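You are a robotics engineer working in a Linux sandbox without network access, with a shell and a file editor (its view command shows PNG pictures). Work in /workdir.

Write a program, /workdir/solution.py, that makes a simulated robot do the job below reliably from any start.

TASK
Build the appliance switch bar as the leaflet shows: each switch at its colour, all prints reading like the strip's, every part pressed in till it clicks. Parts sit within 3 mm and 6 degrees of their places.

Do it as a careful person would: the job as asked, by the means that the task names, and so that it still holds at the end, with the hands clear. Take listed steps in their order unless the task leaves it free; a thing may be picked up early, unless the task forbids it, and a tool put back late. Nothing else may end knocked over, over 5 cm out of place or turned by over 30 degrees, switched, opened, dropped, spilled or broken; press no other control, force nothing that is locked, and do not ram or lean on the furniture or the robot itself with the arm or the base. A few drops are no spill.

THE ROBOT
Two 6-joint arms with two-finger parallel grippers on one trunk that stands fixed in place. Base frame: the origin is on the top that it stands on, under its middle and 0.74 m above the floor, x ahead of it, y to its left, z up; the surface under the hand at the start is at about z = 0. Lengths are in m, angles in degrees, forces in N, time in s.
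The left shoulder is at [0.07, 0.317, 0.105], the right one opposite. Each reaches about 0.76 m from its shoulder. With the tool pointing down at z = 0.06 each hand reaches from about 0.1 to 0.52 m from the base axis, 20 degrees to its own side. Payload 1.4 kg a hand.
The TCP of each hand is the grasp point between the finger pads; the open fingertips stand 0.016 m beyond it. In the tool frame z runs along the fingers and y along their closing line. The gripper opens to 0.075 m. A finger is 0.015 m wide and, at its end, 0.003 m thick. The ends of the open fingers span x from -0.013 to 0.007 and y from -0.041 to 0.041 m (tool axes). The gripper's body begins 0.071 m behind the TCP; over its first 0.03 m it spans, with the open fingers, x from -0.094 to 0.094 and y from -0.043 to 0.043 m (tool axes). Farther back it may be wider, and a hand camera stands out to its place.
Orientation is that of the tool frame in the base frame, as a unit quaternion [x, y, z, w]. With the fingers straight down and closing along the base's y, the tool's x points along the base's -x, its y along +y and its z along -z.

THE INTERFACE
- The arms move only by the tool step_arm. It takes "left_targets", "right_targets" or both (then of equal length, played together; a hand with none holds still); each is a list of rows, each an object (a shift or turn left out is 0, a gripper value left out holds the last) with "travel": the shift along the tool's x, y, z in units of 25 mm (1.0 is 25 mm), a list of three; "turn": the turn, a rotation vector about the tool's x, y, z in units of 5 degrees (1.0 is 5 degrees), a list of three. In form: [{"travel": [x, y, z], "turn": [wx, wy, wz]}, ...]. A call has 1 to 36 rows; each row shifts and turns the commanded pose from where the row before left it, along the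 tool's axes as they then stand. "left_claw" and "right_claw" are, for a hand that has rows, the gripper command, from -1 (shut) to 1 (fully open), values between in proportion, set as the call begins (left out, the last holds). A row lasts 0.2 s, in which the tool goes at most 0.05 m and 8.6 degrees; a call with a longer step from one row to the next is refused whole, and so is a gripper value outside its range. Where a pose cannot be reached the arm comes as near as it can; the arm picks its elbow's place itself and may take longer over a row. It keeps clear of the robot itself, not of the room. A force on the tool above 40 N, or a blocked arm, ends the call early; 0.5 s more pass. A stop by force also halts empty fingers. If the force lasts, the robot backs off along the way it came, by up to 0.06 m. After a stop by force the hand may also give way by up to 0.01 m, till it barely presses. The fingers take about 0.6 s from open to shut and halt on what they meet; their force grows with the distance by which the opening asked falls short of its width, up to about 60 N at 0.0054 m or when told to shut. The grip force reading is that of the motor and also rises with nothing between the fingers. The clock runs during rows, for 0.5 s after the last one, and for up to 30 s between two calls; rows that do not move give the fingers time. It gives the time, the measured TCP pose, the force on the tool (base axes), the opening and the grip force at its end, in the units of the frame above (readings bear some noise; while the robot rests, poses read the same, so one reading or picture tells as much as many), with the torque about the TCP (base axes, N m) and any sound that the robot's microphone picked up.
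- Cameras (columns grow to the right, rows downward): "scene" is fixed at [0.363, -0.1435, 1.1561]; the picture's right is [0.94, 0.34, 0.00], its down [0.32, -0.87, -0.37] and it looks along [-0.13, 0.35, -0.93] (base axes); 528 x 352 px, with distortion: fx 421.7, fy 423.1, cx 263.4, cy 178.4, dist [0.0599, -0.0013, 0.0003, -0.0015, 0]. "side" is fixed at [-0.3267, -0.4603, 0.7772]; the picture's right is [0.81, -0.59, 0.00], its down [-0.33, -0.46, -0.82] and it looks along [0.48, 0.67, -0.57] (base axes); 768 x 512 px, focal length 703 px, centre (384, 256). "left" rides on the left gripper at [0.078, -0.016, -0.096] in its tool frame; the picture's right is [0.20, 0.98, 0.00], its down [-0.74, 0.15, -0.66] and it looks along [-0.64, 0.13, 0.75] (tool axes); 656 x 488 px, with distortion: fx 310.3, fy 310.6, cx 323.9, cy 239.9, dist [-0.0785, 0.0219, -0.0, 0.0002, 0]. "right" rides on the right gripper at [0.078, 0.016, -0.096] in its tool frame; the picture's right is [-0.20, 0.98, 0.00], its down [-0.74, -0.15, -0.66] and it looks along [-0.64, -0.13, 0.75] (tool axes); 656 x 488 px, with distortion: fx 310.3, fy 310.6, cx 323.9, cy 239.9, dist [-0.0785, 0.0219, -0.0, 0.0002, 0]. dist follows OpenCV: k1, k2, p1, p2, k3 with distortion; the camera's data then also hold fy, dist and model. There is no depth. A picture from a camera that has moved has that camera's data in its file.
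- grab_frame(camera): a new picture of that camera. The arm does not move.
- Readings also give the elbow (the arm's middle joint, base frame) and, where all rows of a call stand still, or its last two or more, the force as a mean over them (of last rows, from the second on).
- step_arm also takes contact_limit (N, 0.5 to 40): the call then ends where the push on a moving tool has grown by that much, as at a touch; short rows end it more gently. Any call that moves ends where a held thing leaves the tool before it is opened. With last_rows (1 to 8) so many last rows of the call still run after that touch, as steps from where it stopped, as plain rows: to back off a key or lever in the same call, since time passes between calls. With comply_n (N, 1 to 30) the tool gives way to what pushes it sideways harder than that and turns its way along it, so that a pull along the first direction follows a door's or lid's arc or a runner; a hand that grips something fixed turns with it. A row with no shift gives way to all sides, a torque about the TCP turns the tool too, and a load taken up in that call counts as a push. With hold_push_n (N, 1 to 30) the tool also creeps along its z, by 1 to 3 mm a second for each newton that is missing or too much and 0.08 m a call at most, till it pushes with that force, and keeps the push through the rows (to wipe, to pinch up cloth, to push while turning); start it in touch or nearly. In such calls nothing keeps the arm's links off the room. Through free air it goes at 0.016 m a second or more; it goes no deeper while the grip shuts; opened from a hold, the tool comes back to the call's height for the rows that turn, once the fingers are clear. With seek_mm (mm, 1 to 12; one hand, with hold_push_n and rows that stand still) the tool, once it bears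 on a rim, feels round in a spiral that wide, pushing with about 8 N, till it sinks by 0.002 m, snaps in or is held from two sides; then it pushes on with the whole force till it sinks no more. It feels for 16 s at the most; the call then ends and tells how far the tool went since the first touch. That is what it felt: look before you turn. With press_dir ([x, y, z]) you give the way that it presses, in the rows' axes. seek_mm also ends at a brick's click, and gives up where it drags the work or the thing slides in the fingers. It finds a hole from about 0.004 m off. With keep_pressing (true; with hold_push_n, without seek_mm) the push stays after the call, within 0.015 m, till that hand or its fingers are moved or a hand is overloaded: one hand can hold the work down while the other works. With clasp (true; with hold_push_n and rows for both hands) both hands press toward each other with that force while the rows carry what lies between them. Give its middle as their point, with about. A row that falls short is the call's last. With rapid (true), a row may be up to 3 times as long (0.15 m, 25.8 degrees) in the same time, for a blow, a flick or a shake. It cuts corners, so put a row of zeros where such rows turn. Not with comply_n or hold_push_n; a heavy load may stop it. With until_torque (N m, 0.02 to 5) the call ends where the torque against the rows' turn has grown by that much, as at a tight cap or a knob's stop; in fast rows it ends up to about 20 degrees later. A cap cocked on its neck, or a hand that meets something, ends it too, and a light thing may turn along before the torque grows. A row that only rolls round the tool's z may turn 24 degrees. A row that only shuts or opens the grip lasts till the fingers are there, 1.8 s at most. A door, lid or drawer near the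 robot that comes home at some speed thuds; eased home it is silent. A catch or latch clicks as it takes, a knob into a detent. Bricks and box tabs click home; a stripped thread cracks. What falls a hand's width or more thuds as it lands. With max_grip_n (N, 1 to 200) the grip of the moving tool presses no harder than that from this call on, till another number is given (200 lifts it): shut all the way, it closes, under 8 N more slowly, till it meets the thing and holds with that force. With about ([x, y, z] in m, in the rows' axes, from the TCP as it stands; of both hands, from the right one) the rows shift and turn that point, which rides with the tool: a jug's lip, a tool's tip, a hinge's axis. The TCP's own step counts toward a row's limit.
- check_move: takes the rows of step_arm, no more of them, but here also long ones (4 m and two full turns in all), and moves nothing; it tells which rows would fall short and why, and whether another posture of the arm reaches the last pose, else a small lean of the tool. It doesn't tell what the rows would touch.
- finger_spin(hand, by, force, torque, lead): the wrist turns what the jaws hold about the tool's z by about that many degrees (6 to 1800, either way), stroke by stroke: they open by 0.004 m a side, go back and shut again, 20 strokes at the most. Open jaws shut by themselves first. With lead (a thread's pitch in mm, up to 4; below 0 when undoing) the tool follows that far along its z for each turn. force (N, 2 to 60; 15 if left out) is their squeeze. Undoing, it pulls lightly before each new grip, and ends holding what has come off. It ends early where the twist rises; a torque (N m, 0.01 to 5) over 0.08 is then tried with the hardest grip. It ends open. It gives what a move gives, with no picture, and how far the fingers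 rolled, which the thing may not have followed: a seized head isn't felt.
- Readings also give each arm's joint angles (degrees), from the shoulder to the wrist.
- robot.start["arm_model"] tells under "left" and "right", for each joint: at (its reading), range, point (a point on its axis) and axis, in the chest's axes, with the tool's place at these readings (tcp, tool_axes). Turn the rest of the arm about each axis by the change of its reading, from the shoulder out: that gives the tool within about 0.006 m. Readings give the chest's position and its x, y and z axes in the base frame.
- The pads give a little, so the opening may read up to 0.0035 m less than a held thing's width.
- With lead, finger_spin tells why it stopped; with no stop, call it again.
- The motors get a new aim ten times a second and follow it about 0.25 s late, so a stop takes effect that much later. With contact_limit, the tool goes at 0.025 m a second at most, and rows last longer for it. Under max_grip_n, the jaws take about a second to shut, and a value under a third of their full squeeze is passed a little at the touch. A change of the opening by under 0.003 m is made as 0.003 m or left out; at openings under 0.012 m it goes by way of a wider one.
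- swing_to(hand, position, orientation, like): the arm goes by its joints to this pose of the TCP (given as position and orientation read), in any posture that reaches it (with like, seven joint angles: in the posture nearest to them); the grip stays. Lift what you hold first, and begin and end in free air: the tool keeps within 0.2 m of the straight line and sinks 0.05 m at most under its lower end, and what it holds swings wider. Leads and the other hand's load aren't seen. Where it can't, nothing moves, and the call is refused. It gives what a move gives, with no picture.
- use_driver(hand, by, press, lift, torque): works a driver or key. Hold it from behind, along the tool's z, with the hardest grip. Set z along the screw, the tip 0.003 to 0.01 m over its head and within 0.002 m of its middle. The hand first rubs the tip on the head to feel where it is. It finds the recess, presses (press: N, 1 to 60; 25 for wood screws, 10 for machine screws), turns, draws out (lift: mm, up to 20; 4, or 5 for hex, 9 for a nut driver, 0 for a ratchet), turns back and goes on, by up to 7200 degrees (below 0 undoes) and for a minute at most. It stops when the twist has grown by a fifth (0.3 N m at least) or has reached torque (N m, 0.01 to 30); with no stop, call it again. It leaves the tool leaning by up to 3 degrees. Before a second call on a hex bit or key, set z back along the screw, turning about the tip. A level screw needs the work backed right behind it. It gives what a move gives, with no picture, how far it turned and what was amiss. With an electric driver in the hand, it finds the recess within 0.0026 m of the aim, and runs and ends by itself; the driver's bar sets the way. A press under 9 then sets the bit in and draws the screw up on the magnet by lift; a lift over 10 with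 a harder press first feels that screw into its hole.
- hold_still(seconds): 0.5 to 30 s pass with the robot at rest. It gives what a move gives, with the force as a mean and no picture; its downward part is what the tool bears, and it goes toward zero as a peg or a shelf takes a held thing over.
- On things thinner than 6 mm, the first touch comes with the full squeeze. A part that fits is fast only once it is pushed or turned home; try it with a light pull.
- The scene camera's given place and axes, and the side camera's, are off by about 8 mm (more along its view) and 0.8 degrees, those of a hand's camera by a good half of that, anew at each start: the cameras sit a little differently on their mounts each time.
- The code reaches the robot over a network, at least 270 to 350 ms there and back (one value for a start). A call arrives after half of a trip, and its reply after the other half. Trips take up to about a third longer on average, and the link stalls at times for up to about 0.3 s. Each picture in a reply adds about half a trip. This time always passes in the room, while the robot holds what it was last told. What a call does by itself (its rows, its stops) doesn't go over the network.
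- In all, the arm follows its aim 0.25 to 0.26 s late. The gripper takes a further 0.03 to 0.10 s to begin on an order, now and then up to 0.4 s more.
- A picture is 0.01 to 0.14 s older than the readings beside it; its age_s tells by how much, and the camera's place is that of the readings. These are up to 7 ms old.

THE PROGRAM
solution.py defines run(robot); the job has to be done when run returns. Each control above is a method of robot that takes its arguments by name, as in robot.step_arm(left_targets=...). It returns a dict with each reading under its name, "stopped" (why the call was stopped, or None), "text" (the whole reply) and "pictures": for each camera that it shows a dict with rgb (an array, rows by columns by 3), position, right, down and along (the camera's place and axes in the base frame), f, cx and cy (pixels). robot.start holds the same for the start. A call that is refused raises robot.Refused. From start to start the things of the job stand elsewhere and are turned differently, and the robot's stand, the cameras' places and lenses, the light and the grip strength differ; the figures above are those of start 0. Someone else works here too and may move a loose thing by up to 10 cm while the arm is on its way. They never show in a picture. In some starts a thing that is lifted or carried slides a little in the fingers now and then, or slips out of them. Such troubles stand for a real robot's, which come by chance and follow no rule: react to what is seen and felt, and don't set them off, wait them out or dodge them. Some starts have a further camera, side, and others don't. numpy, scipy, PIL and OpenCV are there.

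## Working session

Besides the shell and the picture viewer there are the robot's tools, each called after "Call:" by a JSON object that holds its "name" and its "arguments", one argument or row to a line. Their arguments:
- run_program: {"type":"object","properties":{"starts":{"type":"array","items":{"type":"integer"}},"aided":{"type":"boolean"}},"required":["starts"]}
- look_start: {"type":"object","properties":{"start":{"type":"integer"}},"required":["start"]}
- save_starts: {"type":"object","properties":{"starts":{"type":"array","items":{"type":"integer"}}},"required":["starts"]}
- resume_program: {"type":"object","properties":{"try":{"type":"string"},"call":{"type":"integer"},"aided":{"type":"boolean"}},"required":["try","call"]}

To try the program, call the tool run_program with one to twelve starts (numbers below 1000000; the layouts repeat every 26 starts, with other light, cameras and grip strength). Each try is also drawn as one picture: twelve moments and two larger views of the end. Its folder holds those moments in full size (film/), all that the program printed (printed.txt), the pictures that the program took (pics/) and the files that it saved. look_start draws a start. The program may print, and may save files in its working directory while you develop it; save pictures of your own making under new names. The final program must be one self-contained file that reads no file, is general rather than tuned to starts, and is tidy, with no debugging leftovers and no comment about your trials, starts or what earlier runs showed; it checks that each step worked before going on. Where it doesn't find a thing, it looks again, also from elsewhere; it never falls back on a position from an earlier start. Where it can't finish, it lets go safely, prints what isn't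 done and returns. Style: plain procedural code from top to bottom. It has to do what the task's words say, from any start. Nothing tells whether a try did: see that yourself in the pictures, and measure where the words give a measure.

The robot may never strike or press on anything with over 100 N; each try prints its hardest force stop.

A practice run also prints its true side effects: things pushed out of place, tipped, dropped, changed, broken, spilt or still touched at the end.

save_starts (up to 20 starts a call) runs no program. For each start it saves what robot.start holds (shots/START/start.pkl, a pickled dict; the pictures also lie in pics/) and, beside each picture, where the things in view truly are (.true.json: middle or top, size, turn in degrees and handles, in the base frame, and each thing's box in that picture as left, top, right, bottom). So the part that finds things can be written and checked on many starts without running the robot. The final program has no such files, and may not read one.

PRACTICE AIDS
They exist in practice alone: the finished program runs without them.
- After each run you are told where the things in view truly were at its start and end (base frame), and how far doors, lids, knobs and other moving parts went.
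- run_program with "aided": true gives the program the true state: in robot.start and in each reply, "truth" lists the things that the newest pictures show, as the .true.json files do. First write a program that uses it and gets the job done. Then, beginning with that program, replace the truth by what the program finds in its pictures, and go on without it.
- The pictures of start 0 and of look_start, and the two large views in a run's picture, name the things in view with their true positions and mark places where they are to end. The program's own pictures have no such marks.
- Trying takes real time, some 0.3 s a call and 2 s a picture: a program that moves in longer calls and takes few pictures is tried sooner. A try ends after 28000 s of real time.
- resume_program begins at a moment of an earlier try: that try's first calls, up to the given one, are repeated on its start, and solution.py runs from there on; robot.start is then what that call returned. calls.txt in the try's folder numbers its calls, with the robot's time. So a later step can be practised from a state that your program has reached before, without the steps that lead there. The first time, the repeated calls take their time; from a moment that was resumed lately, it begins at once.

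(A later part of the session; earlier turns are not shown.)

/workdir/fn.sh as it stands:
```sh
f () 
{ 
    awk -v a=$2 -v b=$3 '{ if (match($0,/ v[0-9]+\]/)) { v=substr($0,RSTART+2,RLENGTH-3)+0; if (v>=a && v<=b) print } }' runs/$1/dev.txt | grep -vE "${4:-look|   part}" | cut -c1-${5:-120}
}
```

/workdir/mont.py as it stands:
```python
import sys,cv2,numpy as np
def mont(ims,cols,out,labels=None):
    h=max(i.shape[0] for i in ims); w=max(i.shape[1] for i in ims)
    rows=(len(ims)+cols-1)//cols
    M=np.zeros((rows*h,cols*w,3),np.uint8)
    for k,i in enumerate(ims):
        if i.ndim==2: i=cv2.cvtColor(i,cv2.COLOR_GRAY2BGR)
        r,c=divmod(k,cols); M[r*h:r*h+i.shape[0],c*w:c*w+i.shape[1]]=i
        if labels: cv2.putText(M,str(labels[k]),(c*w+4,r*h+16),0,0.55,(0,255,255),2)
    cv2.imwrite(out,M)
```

Call:
{"name": "run_program", "arguments": {
  "starts": [88,90,91,92,93,94,95,96,97,98,99,100]
}}

```text
start 88: the program ran to its end; ended at 1237 s after 639 calls; force stops 0; side effects: none; picture: runs/037_start88/film.png
truly, at the start (base frame, m): cable grommet middle [0.28, 0.032, 0.008], turned -111.0 degrees; cable grommet middle [0.196, 0.202, 0.008], turned -129.0 degrees; grid frame middle [0.42, 0.465, 0.017], turned -90.0 degrees; red oven switch module middle [0.267, 0.125, 0.012], turned -75.0 degrees; blue fridge switch module middle [0.357, 0.646, 0.012], turned -50.0 degrees; green washer switch module middle [0.199, 0.494, 0.012], turned -7.0 degrees; yellow hood switch module middle [0.236, 0.636, 0.012], turned -64.0 degrees; fuse module middle [0.357, 0.718, 0.012], turned 165.0 degrees; fuse module middle [0.053, 0.487, 0.012], turned 68.0 degrees; fuse module middle [0.424, -0.086, 0.012], turned -86.0 degrees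; fuse module middle [0.131, 0.723, 0.012], turned 24.0 degrees; clip-on face plate middle [0.42, 0.155, 0.017], turned -90.0 degrees; red tap valve middle [0.415, -0.25, 0.035], turned -90.0 degrees; cross handle middle [0.33, -0.265, 0.007], turned -100.0 degrees; blue tap valve middle [0.415, -0.18, 0.035], turned -90.0 degrees; spout bush middle [0.33, -0.175, 0.011], turned -90.0 degrees
truly, at the end (base frame, m): cable grommet middle [0.285, 0.37, 0.024], turned -67.0 degrees; cable grommet middle [0.285, 0.25, 0.024], turned -111.0 degrees; grid frame middle [0.285, 0.31, 0.053], turned -90.0 degrees; red oven switch module middle [0.285, 0.401, 0.053], turned -90.0 degrees; blue fridge switch module middle [0.285, 0.349, 0.053], turned -90.0 degrees; green washer switch module middle [0.285, 0.297, 0.053], turned -90.0 degrees; yellow hood switch module middle [0.285, 0.245, 0.053], turned -90.0 degrees; fuse module middle [0.285, 0.271, 0.052], turned -90.0 degrees; fuse module middle [0.285, 0.375, 0.052], turned -90.0 degrees; fuse module middle [0.285, 0.219, 0.052], turned -90.0 degrees; fuse module middle [0.285, 0.323, 0.052], turned -90.0 degrees; clip-on face plate middle [0.285, 0.31, 0.062], turned -90.0 degrees; pillar base ring middle [0.245, -0.275, 0.004], turned -90.0 degrees; cross handle middle [0.33, -0.265, 0.007], turned -100.0 degrees; blue index button middle [0.245, -0.2, 0.008], turned -90.0 degrees; spout bush middle [0.33, -0.175, 0.011], turned -90.0 degrees

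start 90: the program ran to its end; ended at 1592 s after 781 calls; force stops 0; side effects: none; picture: runs/037_start90/film.png
truly, at the start (base frame, m): cable grommet middle [0.201, 0.227, 0.008], turned 150.0 degrees; cable grommet middle [0.272, -0.008, 0.008], turned -129.0 degrees; grid frame middle [0.42, 0.465, 0.017], turned -90.0 degrees; red oven switch module middle [0.209, 0.04, 0.012], turned 20.0 degrees; blue fridge switch module middle [0.153, 0.629, 0.012], turned -72.0 degrees; green washer switch module middle [0.318, 0.545, 0.012], turned 60.0 degrees; yellow hood switch module middle [0.228, 0.634, 0.012], turned -3.0 degrees; fuse module middle [0.179, 0.378, 0.012], turned -17.0 degrees; fuse module middle [0.345, 0.693, 0.012], turned -73.0 degrees; fuse module middle [0.323, -0.07, 0.012], turned -96.0 degrees; fuse module middle [0.1, 0.7, 0.012], turned 47.0 degrees; clip-on face plate middle [0.42, 0.155, 0.017], turned -90.0 degrees; red tap valve middle [0.415, -0.25, 0.035], turned -90.0 degrees; cross handle middle [0.33, -0.265, 0.007], turned -100.0 degrees; blue tap valve middle [0.415, -0.18, 0.035], turned -90.0 degrees; spout bush middle [0.33, -0.175, 0.011], turned -90.0 degrees
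truly, at the end (base frame, m): cable grommet middle [0.285, 0.37, 0.024], turned 150.0 degrees; cable grommet middle [0.285, 0.25, 0.024], turned -83.0 degrees; grid frame middle [0.285, 0.31, 0.053], turned -90.0 degrees; red oven switch module middle [0.285, 0.401, 0.053], turned -90.0 degrees; blue fridge switch module middle [0.285, 0.349, 0.053], turned -90.0 degrees; green washer switch module middle [0.285, 0.297, 0.053], turned -90.0 degrees; yellow hood switch module middle [0.285, 0.245, 0.053], turned -90.0 degrees; fuse module middle [0.285, 0.375, 0.052], turned -91.0 degrees; fuse module middle [0.285, 0.323, 0.052], turned -90.0 degrees; fuse module middle [0.285, 0.219, 0.052], turned -90.0 degrees; fuse module middle [0.285, 0.271, 0.052], turned -90.0 degrees; clip-on face plate middle [0.285, 0.31, 0.062], turned -90.0 degrees; pillar base ring middle [0.245, -0.275, 0.004], turned -90.0 degrees; cross handle middle [0.33, -0.265, 0.007], turned -100.0 degrees; blue index button middle [0.245, -0.2, 0.008], turned -90.0 degrees; spout bush middle [0.33, -0.175, 0.011], turned -90.0 degrees

start 91: the program ran to its end; ended at 1164 s after 565 calls; force stops 0; side effects: none; picture: runs/037_start91/film.png
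truly, at the start (base frame, m): cable grommet middle [0.246, -0.063, 0.008], turned 52.0 degrees; cable grommet middle [0.337, 0.002, 0.008], turned -151.0 degrees; grid frame middle [0.42, 0.465, 0.017], turned -90.0 degrees; red oven switch module middle [0.202, 0.155, 0.012], turned 113.0 degrees; blue fridge switch module middle [0.288, 0.535, 0.012], turned 135.0 degrees; green washer switch module middle [0.359, 0.493, 0.012], turned -13.0 degrees; yellow hood switch module middle [0.229, 0.73, 0.012], turned -177.0 degrees; fuse module middle [0.105, 0.556, 0.012], turned -6.0 degrees; fuse module middle [0.372, 0.646, 0.012], turned -80.0 degrees; fuse module middle [0.29, 0.063, 0.012], turned -107.0 degrees; fuse module middle [0.165, 0.319, 0.012], turned -41.0 degrees; clip-on face plate middle [0.42, 0.155, 0.017], turned -90.0 degrees; red tap valve middle [0.415, -0.25, 0.035], turned -90.0 degrees; cross handle middle [0.33, -0.265, 0.007], turned -100.0 degrees; blue tap valve middle [0.415, -0.18, 0.035], turned -90.0 degrees; spout bush middle [0.33, -0.175, 0.011], turned -90.0 degrees
truly, at the end (base frame, m): cable grommet middle [0.285, 0.37, 0.024], turned 109.0 degrees; cable grommet middle [0.285, 0.25, 0.024], turned -105.0 degrees; grid frame middle [0.285, 0.31, 0.053], turned -90.0 degrees; red oven switch module middle [0.285, 0.401, 0.053], turned -90.0 degrees; blue fridge switch module middle [0.285, 0.349, 0.053], turned -90.0 degrees; green washer switch module middle [0.285, 0.297, 0.053], turned -90.0 degrees; yellow hood switch module middle [0.285, 0.245, 0.053], turned -90.0 degrees; fuse module middle [0.285, 0.323, 0.052], turned -90.0 degrees; fuse module middle [0.285, 0.271, 0.052], turned -90.0 degrees; fuse module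 middle [0.285, 0.219, 0.052], turned -90.0 degrees; fuse module middle [0.285, 0.375, 0.052], turned -90.0 degrees; clip-on face plate middle [0.285, 0.31, 0.062], turned -90.0 degrees; pillar base ring middle [0.245, -0.275, 0.004], turned -90.0 degrees; cross handle middle [0.33, -0.265, 0.007], turned -100.0 degrees; blue index button middle [0.245, -0.2, 0.008], turned -90.0 degrees; spout bush middle [0.33, -0.175, 0.011], turned -90.0 degrees

start 92: the program ran to its end; ended at 1428 s after 691 calls; force stops 0; side effects: none; picture: runs/037_start92/film.png
truly, at the start (base frame, m): cable grommet middle [0.027, 0.094, 0.008], turned -73.0 degrees; cable grommet middle [0.139, -0.019, 0.008], turned -61.0 degrees; grid frame middle [0.37, 0.315, 0.017], turned -90.0 degrees; red oven switch module middle [0.281, -0.135, 0.012], turned 142.0 degrees; blue fridge switch module middle [0.223, 0.477, 0.012], turned 146.0 degrees; green washer switch module middle [0.157, 0.303, 0.012], turned -46.0 degrees; yellow hood switch module middle [0.291, 0.547, 0.012], turned -3.0 degrees; fuse module middle [0.098, 0.488, 0.012], turned -155.0 degrees; fuse module middle [0.278, 0.341, 0.012], turned -172.0 degrees; fuse module middle [0.317, 0.089, 0.012], turned -18.0 degrees; fuse module middle [0.035, 0.565, 0.012], turned 130.0 degrees; clip-on face plate middle [0.37, 0.005, 0.017], turned -90.0 degrees; blue tap valve middle [0.365, -0.33, 0.035], turned -90.0 degrees; red tap valve middle [0.365, -0.4, 0.035], turned -90.0 degrees; spout bush middle [0.28, -0.325, 0.011], turned -90.0 degrees; leaflet middle [0.534, 0.425, 0.133], turned -90.0 degrees
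truly, at the end (base frame, m): cable grommet middle [0.235, 0.22, 0.024], turned 42.0 degrees; cable grommet middle [0.235, 0.1, 0.024], turned 15.0 degrees; grid frame middle [0.235, 0.16, 0.053], turned -90.0 degrees; red oven switch module middle [0.235, 0.251, 0.053], turned -90.0 degrees; blue fridge switch module middle [0.235, 0.199, 0.053], turned -90.0 degrees; green washer switch module middle [0.235, 0.147, 0.053], turned -90.0 degrees; yellow hood switch module middle [0.235, 0.095, 0.053], turned -90.0 degrees; fuse module middle [0.235, 0.225, 0.052], turned -90.0 degrees; fuse module middle [0.235, 0.173, 0.052], turned -90.0 degrees; fuse module middle [0.235, 0.069, 0.052], turned -90.0 degrees; fuse module middle [0.235, 0.121, 0.052], turned -90.0 degrees; clip-on face plate middle [0.235, 0.16, 0.062], turned -90.0 degrees; spout bush middle [0.28, -0.325, 0.011], turned -90.0 degrees; valve shroud middle [0.205, -0.275, 0.017], turned -90.0 degrees; blue tap valve middle [0.365, -0.33, 0.035], turned -90.0 degrees; blue index button middle [0.195, -0.35, 0.008], turned -90.0 degrees

start 93: the program ran to its end; ended at 1305 s after 630 calls; force stops 0; side effects: none; picture: runs/037_start93/film.png
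truly, at the start (base frame, m): cable grommet middle [0.228, -0.212, 0.008], turned -10.0 degrees; cable grommet middle [0.212, -0.131, 0.008], turned -151.0 degrees; grid frame middle [0.37, 0.315, 0.017], turned -90.0 degrees; red oven switch module middle [0.157, 0.05, 0.012], turned 24.0 degrees; blue fridge switch module middle [0.211, 0.503, 0.012], turned -143.0 degrees; green washer switch module middle [0.067, 0.535, 0.012], turned 3.0 degrees; yellow hood switch module middle [0.324, 0.551, 0.012], turned 64.0 degrees; fuse module middle [0.311, 0.143, 0.012], turned -5.0 degrees; fuse module middle [0.127, 0.526, 0.012], turned 84.0 degrees; fuse module middle [0.122, -0.076, 0.012], turned -6.0 degrees; fuse module middle [0.104, 0.428, 0.012], turned -148.0 degrees; clip-on face plate middle [0.37, 0.005, 0.017], turned -90.0 degrees; blue tap valve middle [0.365, -0.33, 0.035], turned -90.0 degrees; red tap valve middle [0.365, -0.4, 0.035], turned -90.0 degrees; spout bush middle [0.28, -0.325, 0.011], turned -90.0 degrees; leaflet middle [0.534, 0.425, 0.133], turned -90.0 degrees
truly, at the end (base frame, m): cable grommet middle [0.235, 0.22, 0.024], turned 5.0 degrees; cable grommet middle [0.235, 0.1, 0.024], turned -92.0 degrees; grid frame middle [0.235, 0.16, 0.053], turned -90.0 degrees; red oven switch module middle [0.235, 0.251, 0.053], turned -90.0 degrees; blue fridge switch module middle [0.235, 0.199, 0.053], turned -90.0 degrees; green washer switch module middle [0.235, 0.147, 0.053], turned -90.0 degrees; yellow hood switch module middle [0.235, 0.095, 0.053], turned -90.0 degrees; fuse module middle [0.235, 0.069, 0.052], turned -90.0 degrees; fuse module middle [0.235, 0.225, 0.052], turned -90.0 degrees; fuse module middle [0.235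, 0.121, 0.052], turned -90.0 degrees; fuse module middle [0.235, 0.173, 0.052], turned -90.0 degrees; clip-on face plate middle [0.235, 0.16, 0.062], turned -90.0 degrees; spout bush middle [0.28, -0.325, 0.011], turned -90.0 degrees; valve shroud middle [0.205, -0.275, 0.017], turned -90.0 degrees; blue tap valve middle [0.365, -0.33, 0.035], turned -90.0 degrees; blue index button middle [0.195, -0.35, 0.008], turned -90.0 degrees

start 94: the program ran to its end; ended at 1878 s after 801 calls; force stops 0; side effects: none; picture: runs/037_start94/film.png
truly, at the start (base frame, m): cable grommet middle [0.145, 0.23, 0.008], turned 62.0 degrees; cable grommet middle [0.211, 0.227, 0.008], turned 52.0 degrees; grid frame middle [0.42, 0.465, 0.017], turned -90.0 degrees; red oven switch module middle [0.084, 0.062, 0.012], turned 78.0 degrees; blue fridge switch module middle [0.275, 0.573, 0.012], turned 180.0 degrees; green washer switch module middle [0.394, 0.688, 0.012], turned -106.0 degrees; yellow hood switch module middle [0.189, 0.542, 0.012], turned -128.0 degrees; fuse module middle [0.166, 0.442, 0.012], turned -179.0 degrees; fuse module middle [0.183, 0.633, 0.012], turned 93.0 degrees; fuse module middle [0.435, -0.03, 0.012], turned -170.0 degrees; fuse module middle [0.285, 0.75, 0.012], turned 108.0 degrees; clip-on face plate middle [0.42, 0.155, 0.017], turned -90.0 degrees; red tap valve middle [0.415, -0.25, 0.035], turned -90.0 degrees; cross handle middle [0.33, -0.265, 0.007], turned -100.0 degrees; blue tap valve middle [0.415, -0.18, 0.035], turned -90.0 degrees; spout bush middle [0.33, -0.175, 0.011], turned -90.0 degrees
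truly, at the end (base frame, m): cable grommet middle [0.285, 0.37, 0.024], turned 32.0 degrees; cable grommet middle [0.285, 0.25, 0.024], turned -145.0 degrees; grid frame middle [0.285, 0.31, 0.053], turned -90.0 degrees; red oven switch module middle [0.285, 0.401, 0.053], turned -90.0 degrees; blue fridge switch module middle [0.283, 0.573, 0.018], turned 49.0 degrees; green washer switch module middle [0.285, 0.297, 0.053], turned -90.0 degrees; yellow hood switch module middle [0.285, 0.245, 0.053], turned -90.0 degrees; fuse module middle [0.166, 0.442, 0.012], turned -179.0 degrees; fuse module middle [0.183, 0.633, 0.012], turned 93.0 degrees; fuse module middle [0.279, 0.044, 0.012], turned -131.0 degrees; fuse module middle [0.285, 0.75, 0.012], turned 108.0 degrees; clip-on face plate middle [0.42, 0.155, 0.017], turned -90.0 degrees; pillar base ring middle [0.245, -0.275, 0.004], turned -90.0 degrees; cross handle middle [0.33, -0.265, 0.007], turned -100.0 degrees; blue index button middle [0.245, -0.2, 0.008], turned -90.0 degrees; spout bush middle [0.33, -0.175, 0.011], turned -90.0 degrees
Not done, as no blue could be fitted: switches, fuses, face plate.

start 95: the program ran to its end; ended at 2580 s after 1090 calls; force stops 0; side effects: none; picture: runs/037_start95/film.png
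truly, at the start (base frame, m): cable grommet middle [0.415, -0.299, 0.008], turned -47.0 degrees; cable grommet middle [0.191, -0.089, 0.008], turned 111.0 degrees; grid frame middle [0.42, 0.265, 0.017], turned -90.0 degrees; red oven switch module middle [0.339, -0.287, 0.012], turned -149.0 degrees; blue fridge switch module middle [0.294, 0.294, 0.012], turned 23.0 degrees; green washer switch module middle [0.167, 0.305, 0.012], turned -98.0 degrees; yellow hood switch module middle [0.428, 0.53, 0.012], turned -71.0 degrees; fuse module middle [0.144, 0.218, 0.012], turned -156.0 degrees; fuse module middle [0.135, 0.134, 0.012], turned 82.0 degrees; fuse module middle [0.279, -0.072, 0.012], turned 174.0 degrees; fuse module middle [0.262, 0.466, 0.012], turned 89.0 degrees; clip-on face plate middle [0.419, -0.05, 0.017], turned -91.0 degrees; blue tap valve middle [0.415, -0.38, 0.035], turned -90.0 degrees; spout bush middle [0.33, -0.375, 0.011], turned -90.0 degrees; valve shroud middle [0.255, -0.325, 0.017], turned -90.0 degrees; red tap valve middle [0.415, -0.45, 0.035], turned -90.0 degrees
truly, at the end (base frame, m): cable grommet middle [0.285, 0.17, 0.024], turned -94.0 degrees; cable grommet middle [0.285, 0.05, 0.024], turned -173.0 degrees; grid frame middle [0.285, 0.11, 0.053], turned -90.0 degrees; red oven switch module middle [0.285, 0.201, 0.053], turned -90.0 degrees; blue fridge switch module middle [0.285, 0.149, 0.053], turned -90.0 degrees; green washer switch module middle [0.285, 0.097, 0.053], turned -90.0 degrees; yellow hood switch module middle [0.285, 0.045, 0.053], turned -90.0 degrees; fuse module middle [0.285, 0.175, 0.052], turned -90.0 degrees; fuse module middle [0.13, 0.045, 0.017], turned 92.0 degrees; fuse module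 middle [0.285, 0.019, 0.052], turned -90.0 degrees; fuse module middle [0.285, 0.123, 0.052], turned -90.0 degrees; clip-on face plate middle [0.419, -0.05, 0.017], turned -91.0 degrees; valve shroud middle [0.255, -0.325, 0.017], turned -90.0 degrees; spout bush middle [0.33, -0.375, 0.011], turned -90.0 degrees; blue index button middle [0.245, -0.4, 0.008], turned -90.0 degrees; blue tap valve middle [0.415, -0.38, 0.035], turned -90.0 degrees
Not done, as no fuse could be fitted: fuses, face plate.

start 96: the program ran to its end; ended at 1337 s after 632 calls; force stops 0; side effects: none; picture: runs/037_start96/film.png
truly, at the start (base frame, m): cable grommet middle [0.269, -0.035, 0.008], turned -57.0 degrees; cable grommet middle [0.327, 0.089, 0.008], turned -161.0 degrees; grid frame middle [0.42, 0.465, 0.017], turned -90.0 degrees; red oven switch module middle [0.259, 0.082, 0.012], turned 168.0 degrees; blue fridge switch module middle [0.337, 0.606, 0.012], turned 158.0 degrees; green washer switch module middle [0.284, 0.686, 0.012], turned -102.0 degrees; yellow hood switch module middle [0.275, 0.517, 0.012], turned 30.0 degrees; fuse module middle [0.139, 0.472, 0.012], turned 46.0 degrees; fuse module middle [0.414, 0.669, 0.012], turned -2.0 degrees; fuse module middle [0.363, -0.077, 0.012], turned 57.0 degrees; fuse module middle [0.251, 0.592, 0.012], turned 48.0 degrees; clip-on face plate middle [0.42, 0.155, 0.017], turned -90.0 degrees; red tap valve middle [0.415, -0.25, 0.035], turned -90.0 degrees; cross handle middle [0.33, -0.265, 0.007], turned -100.0 degrees; blue tap valve middle [0.415, -0.18, 0.035], turned -90.0 degrees; spout bush middle [0.33, -0.175, 0.011], turned -90.0 degrees
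truly, at the end (base frame, m): cable grommet middle [0.285, 0.37, 0.024], turned 3.0 degrees; cable grommet middle [0.285, 0.25, 0.024], turned -115.0 degrees; grid frame middle [0.285, 0.31, 0.053], turned -90.0 degrees; red oven switch module middle [0.285, 0.401, 0.053], turned -90.0 degrees; blue fridge switch module middle [0.285, 0.349, 0.053], turned -90.0 degrees; green washer switch module middle [0.285, 0.297, 0.053], turned -90.0 degrees; yellow hood switch module middle [0.285, 0.245, 0.053], turned -90.0 degrees; fuse module middle [0.285, 0.375, 0.052], turned -90.0 degrees; fuse module middle [0.285, 0.271, 0.052], turned -90.0 degrees; fuse module middle [0.285, 0.219, 0.052], turned -90.0 degrees; fuse module middle [0.285, 0.323, 0.052], turned -90.0 degrees; clip-on face plate middle [0.285, 0.31, 0.062], turned -90.0 degrees; pillar base ring middle [0.245, -0.275, 0.004], turned -90.0 degrees; cross handle middle [0.33, -0.265, 0.007], turned -100.0 degrees; blue index button middle [0.245, -0.2, 0.008], turned -90.0 degrees; spout bush middle [0.33, -0.175, 0.011], turned -90.0 degrees

start 97: the program ran to its end; ended at 1159 s after 579 calls; force stops 0; side effects: none; picture: runs/037_start97/film.png
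truly, at the start (base frame, m): cable grommet middle [0.169, 0.238, 0.008], turned 169.0 degrees; cable grommet middle [0.286, 0.03, 0.008], turned -85.0 degrees; grid frame middle [0.42, 0.465, 0.017], turned -90.0 degrees; red oven switch module middle [0.343, -0.048, 0.012], turned -95.0 degrees; blue fridge switch module middle [0.206, 0.314, 0.012], turned 167.0 degrees; green washer switch module middle [0.28, 0.702, 0.012], turned -45.0 degrees; yellow hood switch module middle [0.039, 0.613, 0.012], turned 172.0 degrees; fuse module middle [0.236, 0.532, 0.012], turned 59.0 degrees; fuse module middle [0.135, 0.621, 0.012], turned -3.0 degrees; fuse module middle [0.255, 0.109, 0.012], turned -18.0 degrees; fuse module middle [0.306, 0.563, 0.012], turned 75.0 degrees; clip-on face plate middle [0.42, 0.155, 0.017], turned -90.0 degrees; red tap valve middle [0.415, -0.25, 0.035], turned -90.0 degrees; cross handle middle [0.33, -0.265, 0.007], turned -100.0 degrees; blue tap valve middle [0.415, -0.18, 0.035], turned -90.0 degrees; spout bush middle [0.33, -0.175, 0.011], turned -90.0 degrees
truly, at the end (base frame, m): cable grommet middle [0.285, 0.37, 0.024], turned -115.0 degrees; cable grommet middle [0.285, 0.25, 0.024], turned -42.0 degrees; grid frame middle [0.285, 0.31, 0.053], turned -90.0 degrees; red oven switch module middle [0.285, 0.401, 0.053], turned -90.0 degrees; blue fridge switch module middle [0.285, 0.349, 0.053], turned -90.0 degrees; green washer switch module middle [0.285, 0.297, 0.053], turned -90.0 degrees; yellow hood switch module middle [0.285, 0.245, 0.053], turned -90.0 degrees; fuse module middle [0.285, 0.271, 0.052], turned -90.0 degrees; fuse module middle [0.285, 0.323, 0.052], turned -90.0 degrees; fuse module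 middle [0.285, 0.219, 0.052], turned -90.0 degrees; fuse module middle [0.285, 0.375, 0.052], turned -90.0 degrees; clip-on face plate middle [0.285, 0.31, 0.062], turned -91.0 degrees; pillar base ring middle [0.245, -0.275, 0.004], turned -90.0 degrees; cross handle middle [0.33, -0.265, 0.007], turned -100.0 degrees; blue index button middle [0.245, -0.2, 0.008], turned -90.0 degrees; spout bush middle [0.33, -0.175, 0.011], turned -90.0 degrees

start 98: the program ran to its end; ended at 1206 s after 593 calls; force stops 0; side effects: none; picture: runs/037_start98/film.png
truly, at the start (base frame, m): cable grommet middle [0.217, 0.251, 0.008], turned 15.0 degrees; cable grommet middle [0.172, 0.136, 0.008], turned 107.0 degrees; grid frame middle [0.42, 0.465, 0.017], turned -90.0 degrees; red oven switch module middle [0.362, 0.298, 0.012], turned 177.0 degrees; blue fridge switch module middle [0.125, 0.661, 0.012], turned -62.0 degrees; green washer switch module middle [0.262, 0.719, 0.012], turned 98.0 degrees; yellow hood switch module middle [0.224, 0.526, 0.012], turned -2.0 degrees; fuse module middle [0.324, 0.612, 0.012], turned -177.0 degrees; fuse module middle [0.209, 0.656, 0.012], turned -14.0 degrees; fuse module middle [0.281, 0.022, 0.012], turned -135.0 degrees; fuse module middle [0.372, 0.706, 0.012], turned -8.0 degrees; clip-on face plate middle [0.42, 0.155, 0.017], turned -90.0 degrees; red tap valve middle [0.415, -0.25, 0.035], turned -90.0 degrees; cross handle middle [0.33, -0.265, 0.007], turned -100.0 degrees; blue tap valve middle [0.415, -0.18, 0.035], turned -90.0 degrees; spout bush middle [0.33, -0.175, 0.011], turned -90.0 degrees
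truly, at the end (base frame, m): cable grommet middle [0.285, 0.25, 0.024], turned 94.0 degrees; cable grommet middle [0.285, 0.37, 0.024], turned 106.0 degrees; grid frame middle [0.285, 0.31, 0.053], turned -90.0 degrees; red oven switch module middle [0.285, 0.401, 0.053], turned -90.0 degrees; blue fridge switch module middle [0.285, 0.349, 0.053], turned -90.0 degrees; green washer switch module middle [0.285, 0.297, 0.053], turned -90.0 degrees; yellow hood switch module middle [0.285, 0.245, 0.053], turned -90.0 degrees; fuse module middle [0.285, 0.375, 0.052], turned -90.0 degrees; fuse module middle [0.285, 0.323, 0.052], turned -90.0 degrees; fuse module middle [0.285, 0.219, 0.052], turned -90.0 degrees; fuse module middle [0.285, 0.271, 0.052], turned -90.0 degrees; clip-on face plate middle [0.285, 0.31, 0.062], turned -90.0 degrees; pillar base ring middle [0.245, -0.275, 0.004], turned -90.0 degrees; cross handle middle [0.33, -0.265, 0.007], turned -100.0 degrees; blue index button middle [0.245, -0.2, 0.008], turned -90.0 degrees; spout bush middle [0.33, -0.175, 0.011], turned -90.0 degrees

start 99: the program ran to its end; ended at 1124 s after 550 calls; force stops 0; side effects: none; picture: runs/037_start99/film.png
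truly, at the start (base frame, m): cable grommet middle [0.357, 0.342, 0.008], turned -57.0 degrees; cable grommet middle [0.179, 0.218, 0.008], turned 100.0 degrees; grid frame middle [0.42, 0.465, 0.017], turned -90.0 degrees; red oven switch module middle [0.379, -0.122, 0.012], turned 13.0 degrees; blue fridge switch module middle [0.182, 0.367, 0.012], turned -112.0 degrees; green washer switch module middle [0.057, 0.649, 0.012], turned 59.0 degrees; yellow hood switch module middle [0.121, 0.474, 0.012], turned -107.0 degrees; fuse module middle [0.278, 0.509, 0.012], turned -80.0 degrees; fuse module middle [0.294, 0.716, 0.012], turned 121.0 degrees; fuse module middle [0.311, 0.044, 0.012], turned 179.0 degrees; fuse module middle [0.287, 0.587, 0.012], turned -139.0 degrees; clip-on face plate middle [0.42, 0.155, 0.017], turned -90.0 degrees; red tap valve middle [0.415, -0.25, 0.035], turned -90.0 degrees; cross handle middle [0.33, -0.265, 0.007], turned -100.0 degrees; blue tap valve middle [0.415, -0.18, 0.035], turned -90.0 degrees; spout bush middle [0.33, -0.175, 0.011], turned -90.0 degrees
truly, at the end (base frame, m): cable grommet middle [0.285, 0.37, 0.024], turned -57.0 degrees; grid frame middle [0.285, 0.31, 0.053], turned -90.0 degrees; red oven switch module middle [0.285, 0.401, 0.053], turned -90.0 degrees; blue fridge switch module middle [0.285, 0.349, 0.053], turned -90.0 degrees; green washer switch module middle [0.285, 0.297, 0.053], turned -90.0 degrees; yellow hood switch module middle [0.285, 0.245, 0.053], turned -90.0 degrees; fuse module middle [0.285, 0.375, 0.052], turned -90.0 degrees; fuse module middle [0.285, 0.323, 0.052], turned -91.0 degrees; fuse module middle [0.285, 0.219, 0.052], turned -90.0 degrees; fuse module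 middle [0.285, 0.271, 0.052], turned -90.0 degrees; clip-on face plate middle [0.285, 0.31, 0.062], turned -90.0 degrees; pillar base ring middle [0.245, -0.275, 0.004], turned -90.0 degrees; cross handle middle [0.33, -0.265, 0.007], turned -100.0 degrees; blue index button middle [0.245, -0.2, 0.008], turned -90.0 degrees; spout bush middle [0.33, -0.175, 0.011], turned -90.0 degrees; red tap valve middle [0.415, -0.25, 0.035], turned -90.0 degrees

start 100: the program ran to its end; ended at 1327 s after 618 calls; force stops 0; side effects: none; picture: runs/037_start100/film.png
truly, at the start (base frame, m): cable grommet middle [0.213, 0.157, 0.008], turned -133.0 degrees; cable grommet middle [0.413, -0.035, 0.008], turned -36.0 degrees; grid frame middle [0.423, 0.472, 0.017], turned -90.0 degrees; red oven switch module middle [0.271, -0.011, 0.012], turned -136.0 degrees; blue fridge switch module middle [0.218, 0.551, 0.012], turned -37.0 degrees; green washer switch module middle [0.301, 0.514, 0.012], turned 152.0 degrees; yellow hood switch module middle [0.221, 0.655, 0.012], turned -133.0 degrees; fuse module middle [0.305, 0.608, 0.012], turned -124.0 degrees; fuse module middle [0.37, 0.717, 0.012], turned -154.0 degrees; fuse module middle [0.077, 0.075, 0.012], turned -150.0 degrees; fuse module middle [0.142, 0.313, 0.012], turned 105.0 degrees; clip-on face plate middle [0.42, 0.155, 0.017], turned -90.0 degrees; red tap valve middle [0.415, -0.25, 0.035], turned -90.0 degrees; cross handle middle [0.33, -0.265, 0.007], turned -100.0 degrees; blue tap valve middle [0.415, -0.18, 0.035], turned -90.0 degrees; spout bush middle [0.33, -0.175, 0.011], turned -90.0 degrees
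truly, at the end (base frame, m): cable grommet middle [0.285, 0.25, 0.024], turned -148.0 degrees; grid frame middle [0.285, 0.31, 0.053], turned -90.0 degrees; red oven switch module middle [0.285, 0.401, 0.053], turned -90.0 degrees; blue fridge switch module middle [0.285, 0.349, 0.053], turned -90.0 degrees; green washer switch module middle [0.285, 0.297, 0.053], turned -90.0 degrees; yellow hood switch module middle [0.285, 0.245, 0.053], turned -90.0 degrees; fuse module middle [0.285, 0.375, 0.052], turned -90.0 degrees; fuse module middle [0.285, 0.323, 0.052], turned -90.0 degrees; fuse module middle [0.285, 0.219, 0.052], turned -90.0 degrees; fuse module middle [0.285, 0.271, 0.052], turned -90.0 degrees; clip-on face plate middle [0.285, 0.31, 0.062], turned -90.0 degrees; pillar base ring middle [0.245, -0.275, 0.004], turned -90.0 degrees; cross handle middle [0.33, -0.265, 0.007], turned -100.0 degrees; blue index button middle [0.245, -0.2, 0.008], turned -90.0 degrees; spout bush middle [0.33, -0.175, 0.011], turned -90.0 degrees; red tap valve middle [0.415, -0.25, 0.035], turned -90.0 degrees
```

```bash
cd /workdir; python sm.py 037
```

```text
037_start100 .GRO .recons .GRO .GRI ..BLU ...GRE .lost@51 nograsp@51 ......YEL ..shove@70 ...RED ..FUS ..FUS ..FUS ...b FUS .PLA  real time 725 cpu 69 mem 262 
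037_start88 .GRO .recons .GRO .GRI ...GRE ....BLU ..RED ....b YEL ...b FUS .lost@96 ..FUS ..FUS? press@117 ....FUS .seek@135 PLA  real time 733 cpu 64 mem 245 
037_start90 .GRO .recons .GRO .GRI ...b GRE ...b RED? press@69 ..YEL .....b seek@97 b !did not go in@97 .b seek@112 b !did not go in@112 .b seek@124 b !did not go in@124 .BLU ..FUS ....FUS ....FUS ...FUS .PLA  real time 916 cpu 78 mem 298 
037_start91 .GRO .GRO .GRI ..BLU ...GRE ...RED ...YEL ...FUS ....FUS nograsp@91 ..FUS ....FUS .PLA  real time 697 cpu 54 mem 251 
037_start92 .GRO .GRO? press@24 .GRI ..BLU nograsp@39 shove@39 lost@41 ..b YEL ....GRE ....RED ..recons ...FUS? press@96 ..FUS .!slip@106 ..FUS? press@118 ..FUS? press@129 .PLA  real time 811 cpu 73 mem 273 
037_start93 .GRO ..GRO .GRI ...RED ...BLU ..YEL ......GRE ..FUS .lost@87 ..FUS .!no clear way for arm@94 .!no clear way for arm@94 ...FUS ..lost@110 ...FUS .PLA  real time 742 cpu 79 mem 255 
037_start94 .!slip@19 .GRO .!no clear way for arm@26 .!no clear way for arm@26 .!no clear way for arm@26 .!no clear way for arm@26 shove@26 .GRO .GRI ...RED ....YEL ....!slip@67 nograsp@68 ......GRE shove@83 lost@85 nograsp@85 shove@85 lost@87 nograsp@87 shove@87 nograsp@89 shove@89 lost@91 nograsp@91 shove@91 nograsp@93 shove@93 lost@95 nograsp@95 shove@95 nograsp@97 shove@97 nograsp@99 shove@99 lost@101 nograsp@101 shove@101 nograsp@103 shove@103 nograsp@105 shove@105 nograsp@107 shove@107 nograsp@109 shove@109 nograsp@111 shove@111 nograspx2@113 shove@114 nograsp@116 shove@116 nograsp@118 shove@118 nograsp@120 shove@120 nograsp@122 shove@122 nograsp@124 shove@124 nograspx2@126 shove@127 nograsp@129 shove@129 nograsp@131 shove@131 nograsp@133 shove@133 lost@135 nograsp@135 shove@135 nograsp@137 shove@137 nograsp@139 shove@139 nograsp@141 shove@141 nograsp@143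 shove@143 lost@145 nograsp@145 shove@145 nograsp@147 shove@147 nograsp@149 shove@149 nograsp@151 shove@151 nograsp@153 shove@153 nograsp@155 shove@155 nograspx2@157 shove@158 nograsp@160 shove@160 nograsp@162 shove@162 nograsp@164 shove@164  real time 1099 cpu 288 mem 291 
037_start95 .GRO ..GRO .GRI ...GRE ..BLU ...b YEL ....RED .lost@88 ...FUS? press@100 ..!slip@106 ..FUS ..FUS? press@124 nograsp@125 shove@125 nograsp@127 shove@127 nograsp@129 shove@129 nograsp@131 shove@131 nograsp@133 shove@133 nograsp@135 shove@135 nograspx2@137 shove@138 lost@140 nograsp@140 shove@140 nograsp@142 shove@142 nograsp@144 shove@144 lost@146 nograsp@146 shove@146 nograsp@148 shove@148 nograsp@150 shove@150 nograsp@152 shove@152 nograsp@154 shove@154 nograsp@156 shove@156 lost@158 nograsp@158 shove@158 lost@160 nograsp@160 shove@160 lost@162 nograsp@162 shove@162 nograsp@164 shove@164 lost@166 nograsp@166 shove@166 lost@168 nograsp@168 shove@168 lost@170 nograsp@170 shove@170 nograsp@172 shove@172 nograsp@174 shove@174 nograsp@176 shove@176 nograsp@178 shove@178 lost@180 nograsp@180 shove@180 lost@182 nograsp@182 shove@182 nograsp@184 shove@184 lost@186 nograsp@186 shove@186 nograsp@188 shove@188 nograsp@190 shove@190 lost@192 nograsp@193 shove@193 lost@195 nograsp@195 shove@195 nograsp@197 shove@197 nograsp@199 shove@199 nograsp@201 shove@201 nograsp@203 shove@203 nograsp@205 shove@205 nograspx2@207 shove@208 nograsp@210 shove@210 nograsp@212 shove@212 nograsp@214 shove@214  real time 1497 cpu 336 mem 326 
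037_start96 .GRO .GRO .GRI ...YEL ....BLU ....b seekx2@65 RED? press@66 .....b seek@84 b !did not go in@84 .GRE ...FUS ..FUS ...FUS ..FUS .PLA  real time 755 cpu 55 mem 263 
037_start97 .GRO .recons .!no clear way for arm@18 .GRO .GRI nograsp@27 shove@27 ...YEL ...RED ..BLU .....GRE ..FUS .!fingers did not get ro@81 ...b FUS ..FUS ..FUS? press@108 .PLA  real time 669 cpu 59 mem 260 
037_start98 .lost@15 .!no clear way for arm@15 shove@15 recons .!no clear way for arm@17 .GRO .GRO .GRI ..YEL ...BLU ..b seek@65 b !did not go in@65 .b GRE ....RED ...FUS ...FUS ..FUS ..FUS .PLA  real time 727 cpu 69 mem 270 
037_start99 .GRO .GRO .GRI ...BLU ...YEL ..GRE ...RED ...FUS ..FUS ....FUS ....FUS .PLA  real time 675 cpu 47 mem 245 
```

```bash
cd /workdir; . ./fn.sh; f 037_start94 66 70 "   part" 170 | head -30; f 037_start94 83 90 "   part" 170 | head -40; f 037_start95 105 108 "   part" 170 | head -20;  f 037_start95 125 130 "   part" 170 | head -20; python pv.py 037_start94 68 84 86 88
```

```text
[317 602s v66] look left at [-237.9  -81.3   80.1] q [ 51.  10. 104.  70.  -1.  60.] placed bias [ 0.2 -0.1 -0.6 -0.1 -0.1  0.1]
[317 602s v66]   refit True 0.76 blue [ 0.7 -0.  -0.8  0.3  0.1 -0.4]
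[319 608s v66]   arrive [ 0.9 -1.2 -2.8] dq [ 0.1  0.4  0.2 -0.   0.1  0.1] q [ 51.  12. 112.  60.  -1.  61.] gap [20.6] [0.8, 0.1, -0.9]
[321 611s v66]   grip [0.1 0.  1. ] w 37.0 of 38 49.9
[323 613s v67] look left at [-239.1  -81.6   58.2] q [ 51.  11. 109.  64.  -1.  61.] placed bias [ 0.3  0.5 -0.1  0.  -0.  -0.1]
[323 613s v67]   hold 0.77 0.80 n 167 w 37.0 [-0.2 -0.  -1.   0.1  0.2 -0.5]
[323 613s v67] PLACE blue [-39.    0.   56.7] [0. 0. 1.] True 1000
[325 613s v67]   REPLY step_arm stopped in row 6 (left hand): the held thing left the tool; the commanded pose is now the measured one | ['stopped in row 6 (left hand): t
[325 616s v67] TROUBLE the arm was stopped: stopped in row 6 (left hand): the held thing left the tool; the commanded pose is now the measured one
[328 619s v68] look left at [-194.1   -4.1  137.2] q [39.  5. 97. 68. -0. 22.] placed bias [-0.1 -0.7 -0.1 -0.   0.1  0. ]
[328 619s v68] NOGRASP module [-268.5   66.7   11.1] 0
[328 619s v68] PICK module at [339.6 157.4  11.3] left cost 1 from [ 0.9 -0.  -0.4] x [-0.4  0.  -0.9]
[333 630s v69] look left at [342.6 145.7  72. ] q [-45.  45.  54.  66. -22. -52.] doubt [1.  1.  1.2 0.4 0.4 0.3] bias [ 0.  0. -0. -0. -0.  0.]
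[333 630s v69]   refit True 0.82 module [ 0.3 -1.2 -1.4  0.5  0.1  0.3]
[334 634s v69]   arrive [ 0.3 -0.2  0.8] dq [ 0.  -0.2  0.1 -0.1  0.2  0.3] q [-44.  47.  61.  57. -22. -52.] gap [10.6] [-1.8, 1.3, -0.1]
[335 636s v69]   grip [ 0.2 -0.1  0.9] w 37.0 of 38 49.9
[337 638s v70] look left at [338.8 154.4  42. ] q [-44.  47.  58.  61. -22. -52.] doubt [1.  1.  1.2 0.4 0.4 0.3] bias [ 0.  0. -0. -0. -0.  0.]
[337 638s v70]   hold 0.87 0.87 n 124 w 37.0 [-0.3 -0.2  1.3  0.3  0.5  0.1]
[337 638s v70] PLACE module [260.    0.   12.3] [1.  0.  0.1] False 0
[391 761s v83] look left at [14.3 -0.3 99.3] q [  9.  -8. 118.  71.  -1. -82.] placed bias [ 0.5 -0.1 -0.1  0.1 -0.1  0.2]
[391 761s v83]   hold 0.60 0.66 n 162 w 37.0 [ 0.   0.1  0.   0.1 -0.1  0.1]
[391 761s v83]   line [-0.3, -0.0, -0.6, 0.0, -0.2, 0.1] True
[392 764s v83]    enter 12.2 reached 11.3 [-0.1 -0.2] [-1.6, 0.2, 0.0]
[393 767s v83]    enter -1 reached 1.2 [-0.1  0.3] [-1.3, 0.5, 1.2]
[394 769s v83]    push 5 f 4.4 moved [-0.5  0.5  1.2]
[395 771s v83]    push 10 f 10.5 moved [0.5 0.3 1.1]
[396 771s v83]   REPLY step_arm None | ['heard: snap'] ['heard']
[396 773s v83]    push 15 f 13.3 moved [-0.4  0.1 -0.2]
[397 776s v83]   FITTED green 6 of 6
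[399 781s v83] SHOVE module [-268.5   66.7   11.1] left [ -2.9 -48.9   0. ]
[403 788s v84] look left at [-263.4   95.5   67.6] q [ 40.  44.  56.  79.  -5. -22.] doubt [0.9 0.9 1.  0.3 0.4 0.3] bias [ 0.  0.  0. -0.  0. -0.]
[403 788s v84]   refit True 0.81 module [ 0.3 -2.1 -0.4 -0.2 -0.2  0.2]
[409 803s v85] look left at [-267.    49.3   64.8] q [ 44.  35.  72.  72.  -5. -17.] doubt [0.9 0.9 1.  0.3 0.4 0.3] bias [-0.  0.  0. -0. -0.  0.]
[409 803s v85]   refit False 0.81 module [ 0.  0.  0. -0.  0.  0.]
[409 803s v85] NOGRASP module [-274.9   20.3   11.7] 0
[409 803s v85] SHOVE module [-274.9   20.3   11.7] left [-47.2 -13.3   0. ]
[413 811s v86] look left at [-242.1   26.4   66.1] q [36. 18. 97. 62. -3. 76.] placed bias [-0.4  0.2  0.1  0.2 -0.1  0.2]
[413 811s v86]   refit True 0.67 module [ 1.5 -0.4 -0.4 -0.2  0.5 -0.2]
[418 825s v87] look left at [-282.    14.5   64.7] q [42. 22. 92. 63. -3. 83.] placed bias [-0.1  0.2  0.   0.1 -0.1 -0. ]
[418 825s v87]   refit False 0.67 module [ 0.  0. -0. -0.  0.  0.]
[418 825s v87] NOGRASP module [-305.    21.2   11.7] 0
[418 825s v87] SHOVE module [-305.    21.2   11.7] left [48.2 -8.8  0. ]
[422 836s v88] look left at [-329.4   24.7   67.1] q [ 58.  34.  74.  73.  -1. -93.] doubt [0.9 0.9 1.  0.4 0.4 0.3] bias [ 0.  0.  0. -0. -0. -0.]
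[422 836s v88]   refit True 0.70 module [-0.3  2.3 -0.4 -0.7 -0.3 -0.4]
[427 850s v89] look left at [-286.5   14.9   65.9] q [ 56.  24.  89.  68.  -1. -96.] doubt [0.9 0.9 0.9 0.3 0.4 0.3] bias [0. 0. 0. 0. 0. 0.]
[427 850s v89]   refit True 0.78 module [ 3.7  5.5  0.  -0.1  0.   5.1]
[427 850s v89] NOGRASP module [-265.8    5.5   12.2] 1
[427 850s v89] SHOVE module [-265.8    5.5   12.2] left [-49.  -2.   0.]
[431 859s v90] look left at [-236.6    4.9   65.3] q [ 53.  16. 100.  66.  -1. -92.] placed bias [ 0.7 -0.2 -0.6  0.2  0.2 -0. ]
[431 859s v90]   refit True 0.66 module [0.  0.1 0.8 0.4 0.4 0.4]
[526 1098s v105] look right at [  11.9 -154.5   66.5] q [ 78.   4. 121.  13.  -5.  -2.] placed bias [-0.2 -0.1  0.2  0.1 -0.1  0.1]
[526 1098s v105]   refit True 0.84 fuse [ 0.7 -0.9 -2.  -0.4 -0.7  0.4]
[527 1102s v105]   arrive [2.4 0.4 0.1] dq [-0.2 -0.2 -0.3  1.2 -0.2 -0.1] q [ 79.  12. 123.   3.  -4.  -1.] gap [5.] [0.1, -0.2, -0.3]
[531 1108s v105]   grip [ 0.2 -0.4 -0.4] w 37.1 of 38 53.4
[533 1111s v106] look right at [  -6.5 -151.4   41.6] q [ 79.  10. 121.   7.  -4.  -1.] placed bias [ 0.4 -0.6 -0.1  0.2 -0.2  0. ]
[533 1111s v106]   hold 0.64 0.64 n 123 w 37.1 [ 0.7  0.  -0.2  0.4  0.5 -0.6]
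[533 1111s v106] PLACE fuse [   0.  -220.    22.2] [0. 0. 1.] False 1000
[535 1111s v106]   REPLY step_arm stopped in row 26 (right hand): the held thing left the tool; the commanded pose is now the measured one | ['stopped in row 26 (right ha
[535 1119s v106] TROUBLE the arm was stopped: stopped in row 26 (right hand): the held thing left the tool; the commanded pose is now the measured one
[538 1121s v107] look right at [  40.6 -126.5  100.5] q [ 59.  17.  97.  54. -27.  58.] placed bias [ 0.9  0.4 -0.2  0.  -0.1 -0.1]
[538 1121s v107] PICK fuse at [-239.9   20.9   12.2] left cost 0 from [ 0.7 -0.   0.7] x [-0.7  0.   0.7]
[544 1134s v108] look left at [-261.     3.3   65.2] q [ 34.  -7. 129.  57.  40.  84.] placed bias [-0.3  0.1  0.2 -0.1  0.1  0.2]
[544 1134s v108]   refit True 0.67 fuse [-0.4  1.6 -1.7 -1.1 -1.4 -0.5]
[546 1140s v108]   arrive [-0.5 -0.8 -1.3] dq [-0.   0.4 -0.2  0.3 -0.3 -0. ] q [ 31.  -3. 136.  44.  41.  81.] gap [7.4] [-0.2, 0.6, -0.5]
[549 1144s v108]   grip [0.6 0.3 0.1] w 36.7 of 38 52.8
[632 1315s v125] look left at [-18.2  -1.2 128.4] q [-39.   5.  98.  74.   6.  53.] placed bias [ 0.   0.3 -0.1 -0.  -0.1 -0. ]
[637 1327s v125]    push 5 f 5.3 moved [ 0.  -0.2  2.4]
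[638 1329s v125]    push 10 f 7.7 moved [-0.9  0.   2.1]
[639 1331s v125]    push 15 f 11.5 moved [-0.7 -0.4  1.6]
[640 1334s v125]    push 20 f 14.1 moved [-0.3 -0.7  1.3]
[641 1334s v125]   REPLY step_arm None | ['heard: snap'] ['heard']
[641 1336s v125]    push 25 f 17.5 moved [-0.2 -0.3  0.8]
[643 1342s v125] NOGRASP module [ -42.1 -172.5    9.9] 0
[643 1342s v125] SHOVE module [ -42.1 -172.5    9.9] left [43.  23.5  0. ]
[647 1350s v126] look left at [ -69.4 -187.7   65.4] q [-81. -26. 138.  71.   2.  55.] placed bias [-0.4 -0.2 -0.4 -0.1  0.1  0.1]
[647 1350s v126]   refit True 0.56 module [ 0.2 -1.1 -1.2 -0.2  0.8 -0.2]
[654 1367s v127] look left at [ -30.7 -165.8   66.4] q [-77. -16. 131.  67.   1.  59.] placed bias [-0.3  0.2 -0.1  0.   0.1 -0.1]
[654 1367s v127]   refit True 0.66 module [-5.4  0.4  1.3 -0.1  1.  -3.8]
[654 1367s v127] NOGRASP module [  -9.9 -149.1    9.7] 1
[654 1367s v127] SHOVE module [  -9.9 -149.1    9.7] left [49. -1.  0.]
[658 1379s v128] look left at [ -38.5 -149.9   65.6] q [-60.  -7. 126.  68.  -4. -16.] placed bias [ 0.2 -0.2  0.4 -0.1 -0.  -0.1]
[658 1379s v128]   refit True 0.68 module [-0.8  0.3 -1.4 -0.  -1.6 -0.8]
[664 1395s v129] look left at [   4.9 -149.2   65.9] q [-64.   1. 118.  67.  -4. -21.] placed bias [-0.   0.   0.7 -0.1 -0.1  0.1]
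[664 1395s v129]   refit True 0.61 module [ 2.3 11.   0.2  0.5 -0.7 -2. ]
[664 1395s v129] NOGRASP module [  23.3 -159.2   11. ] 2
```

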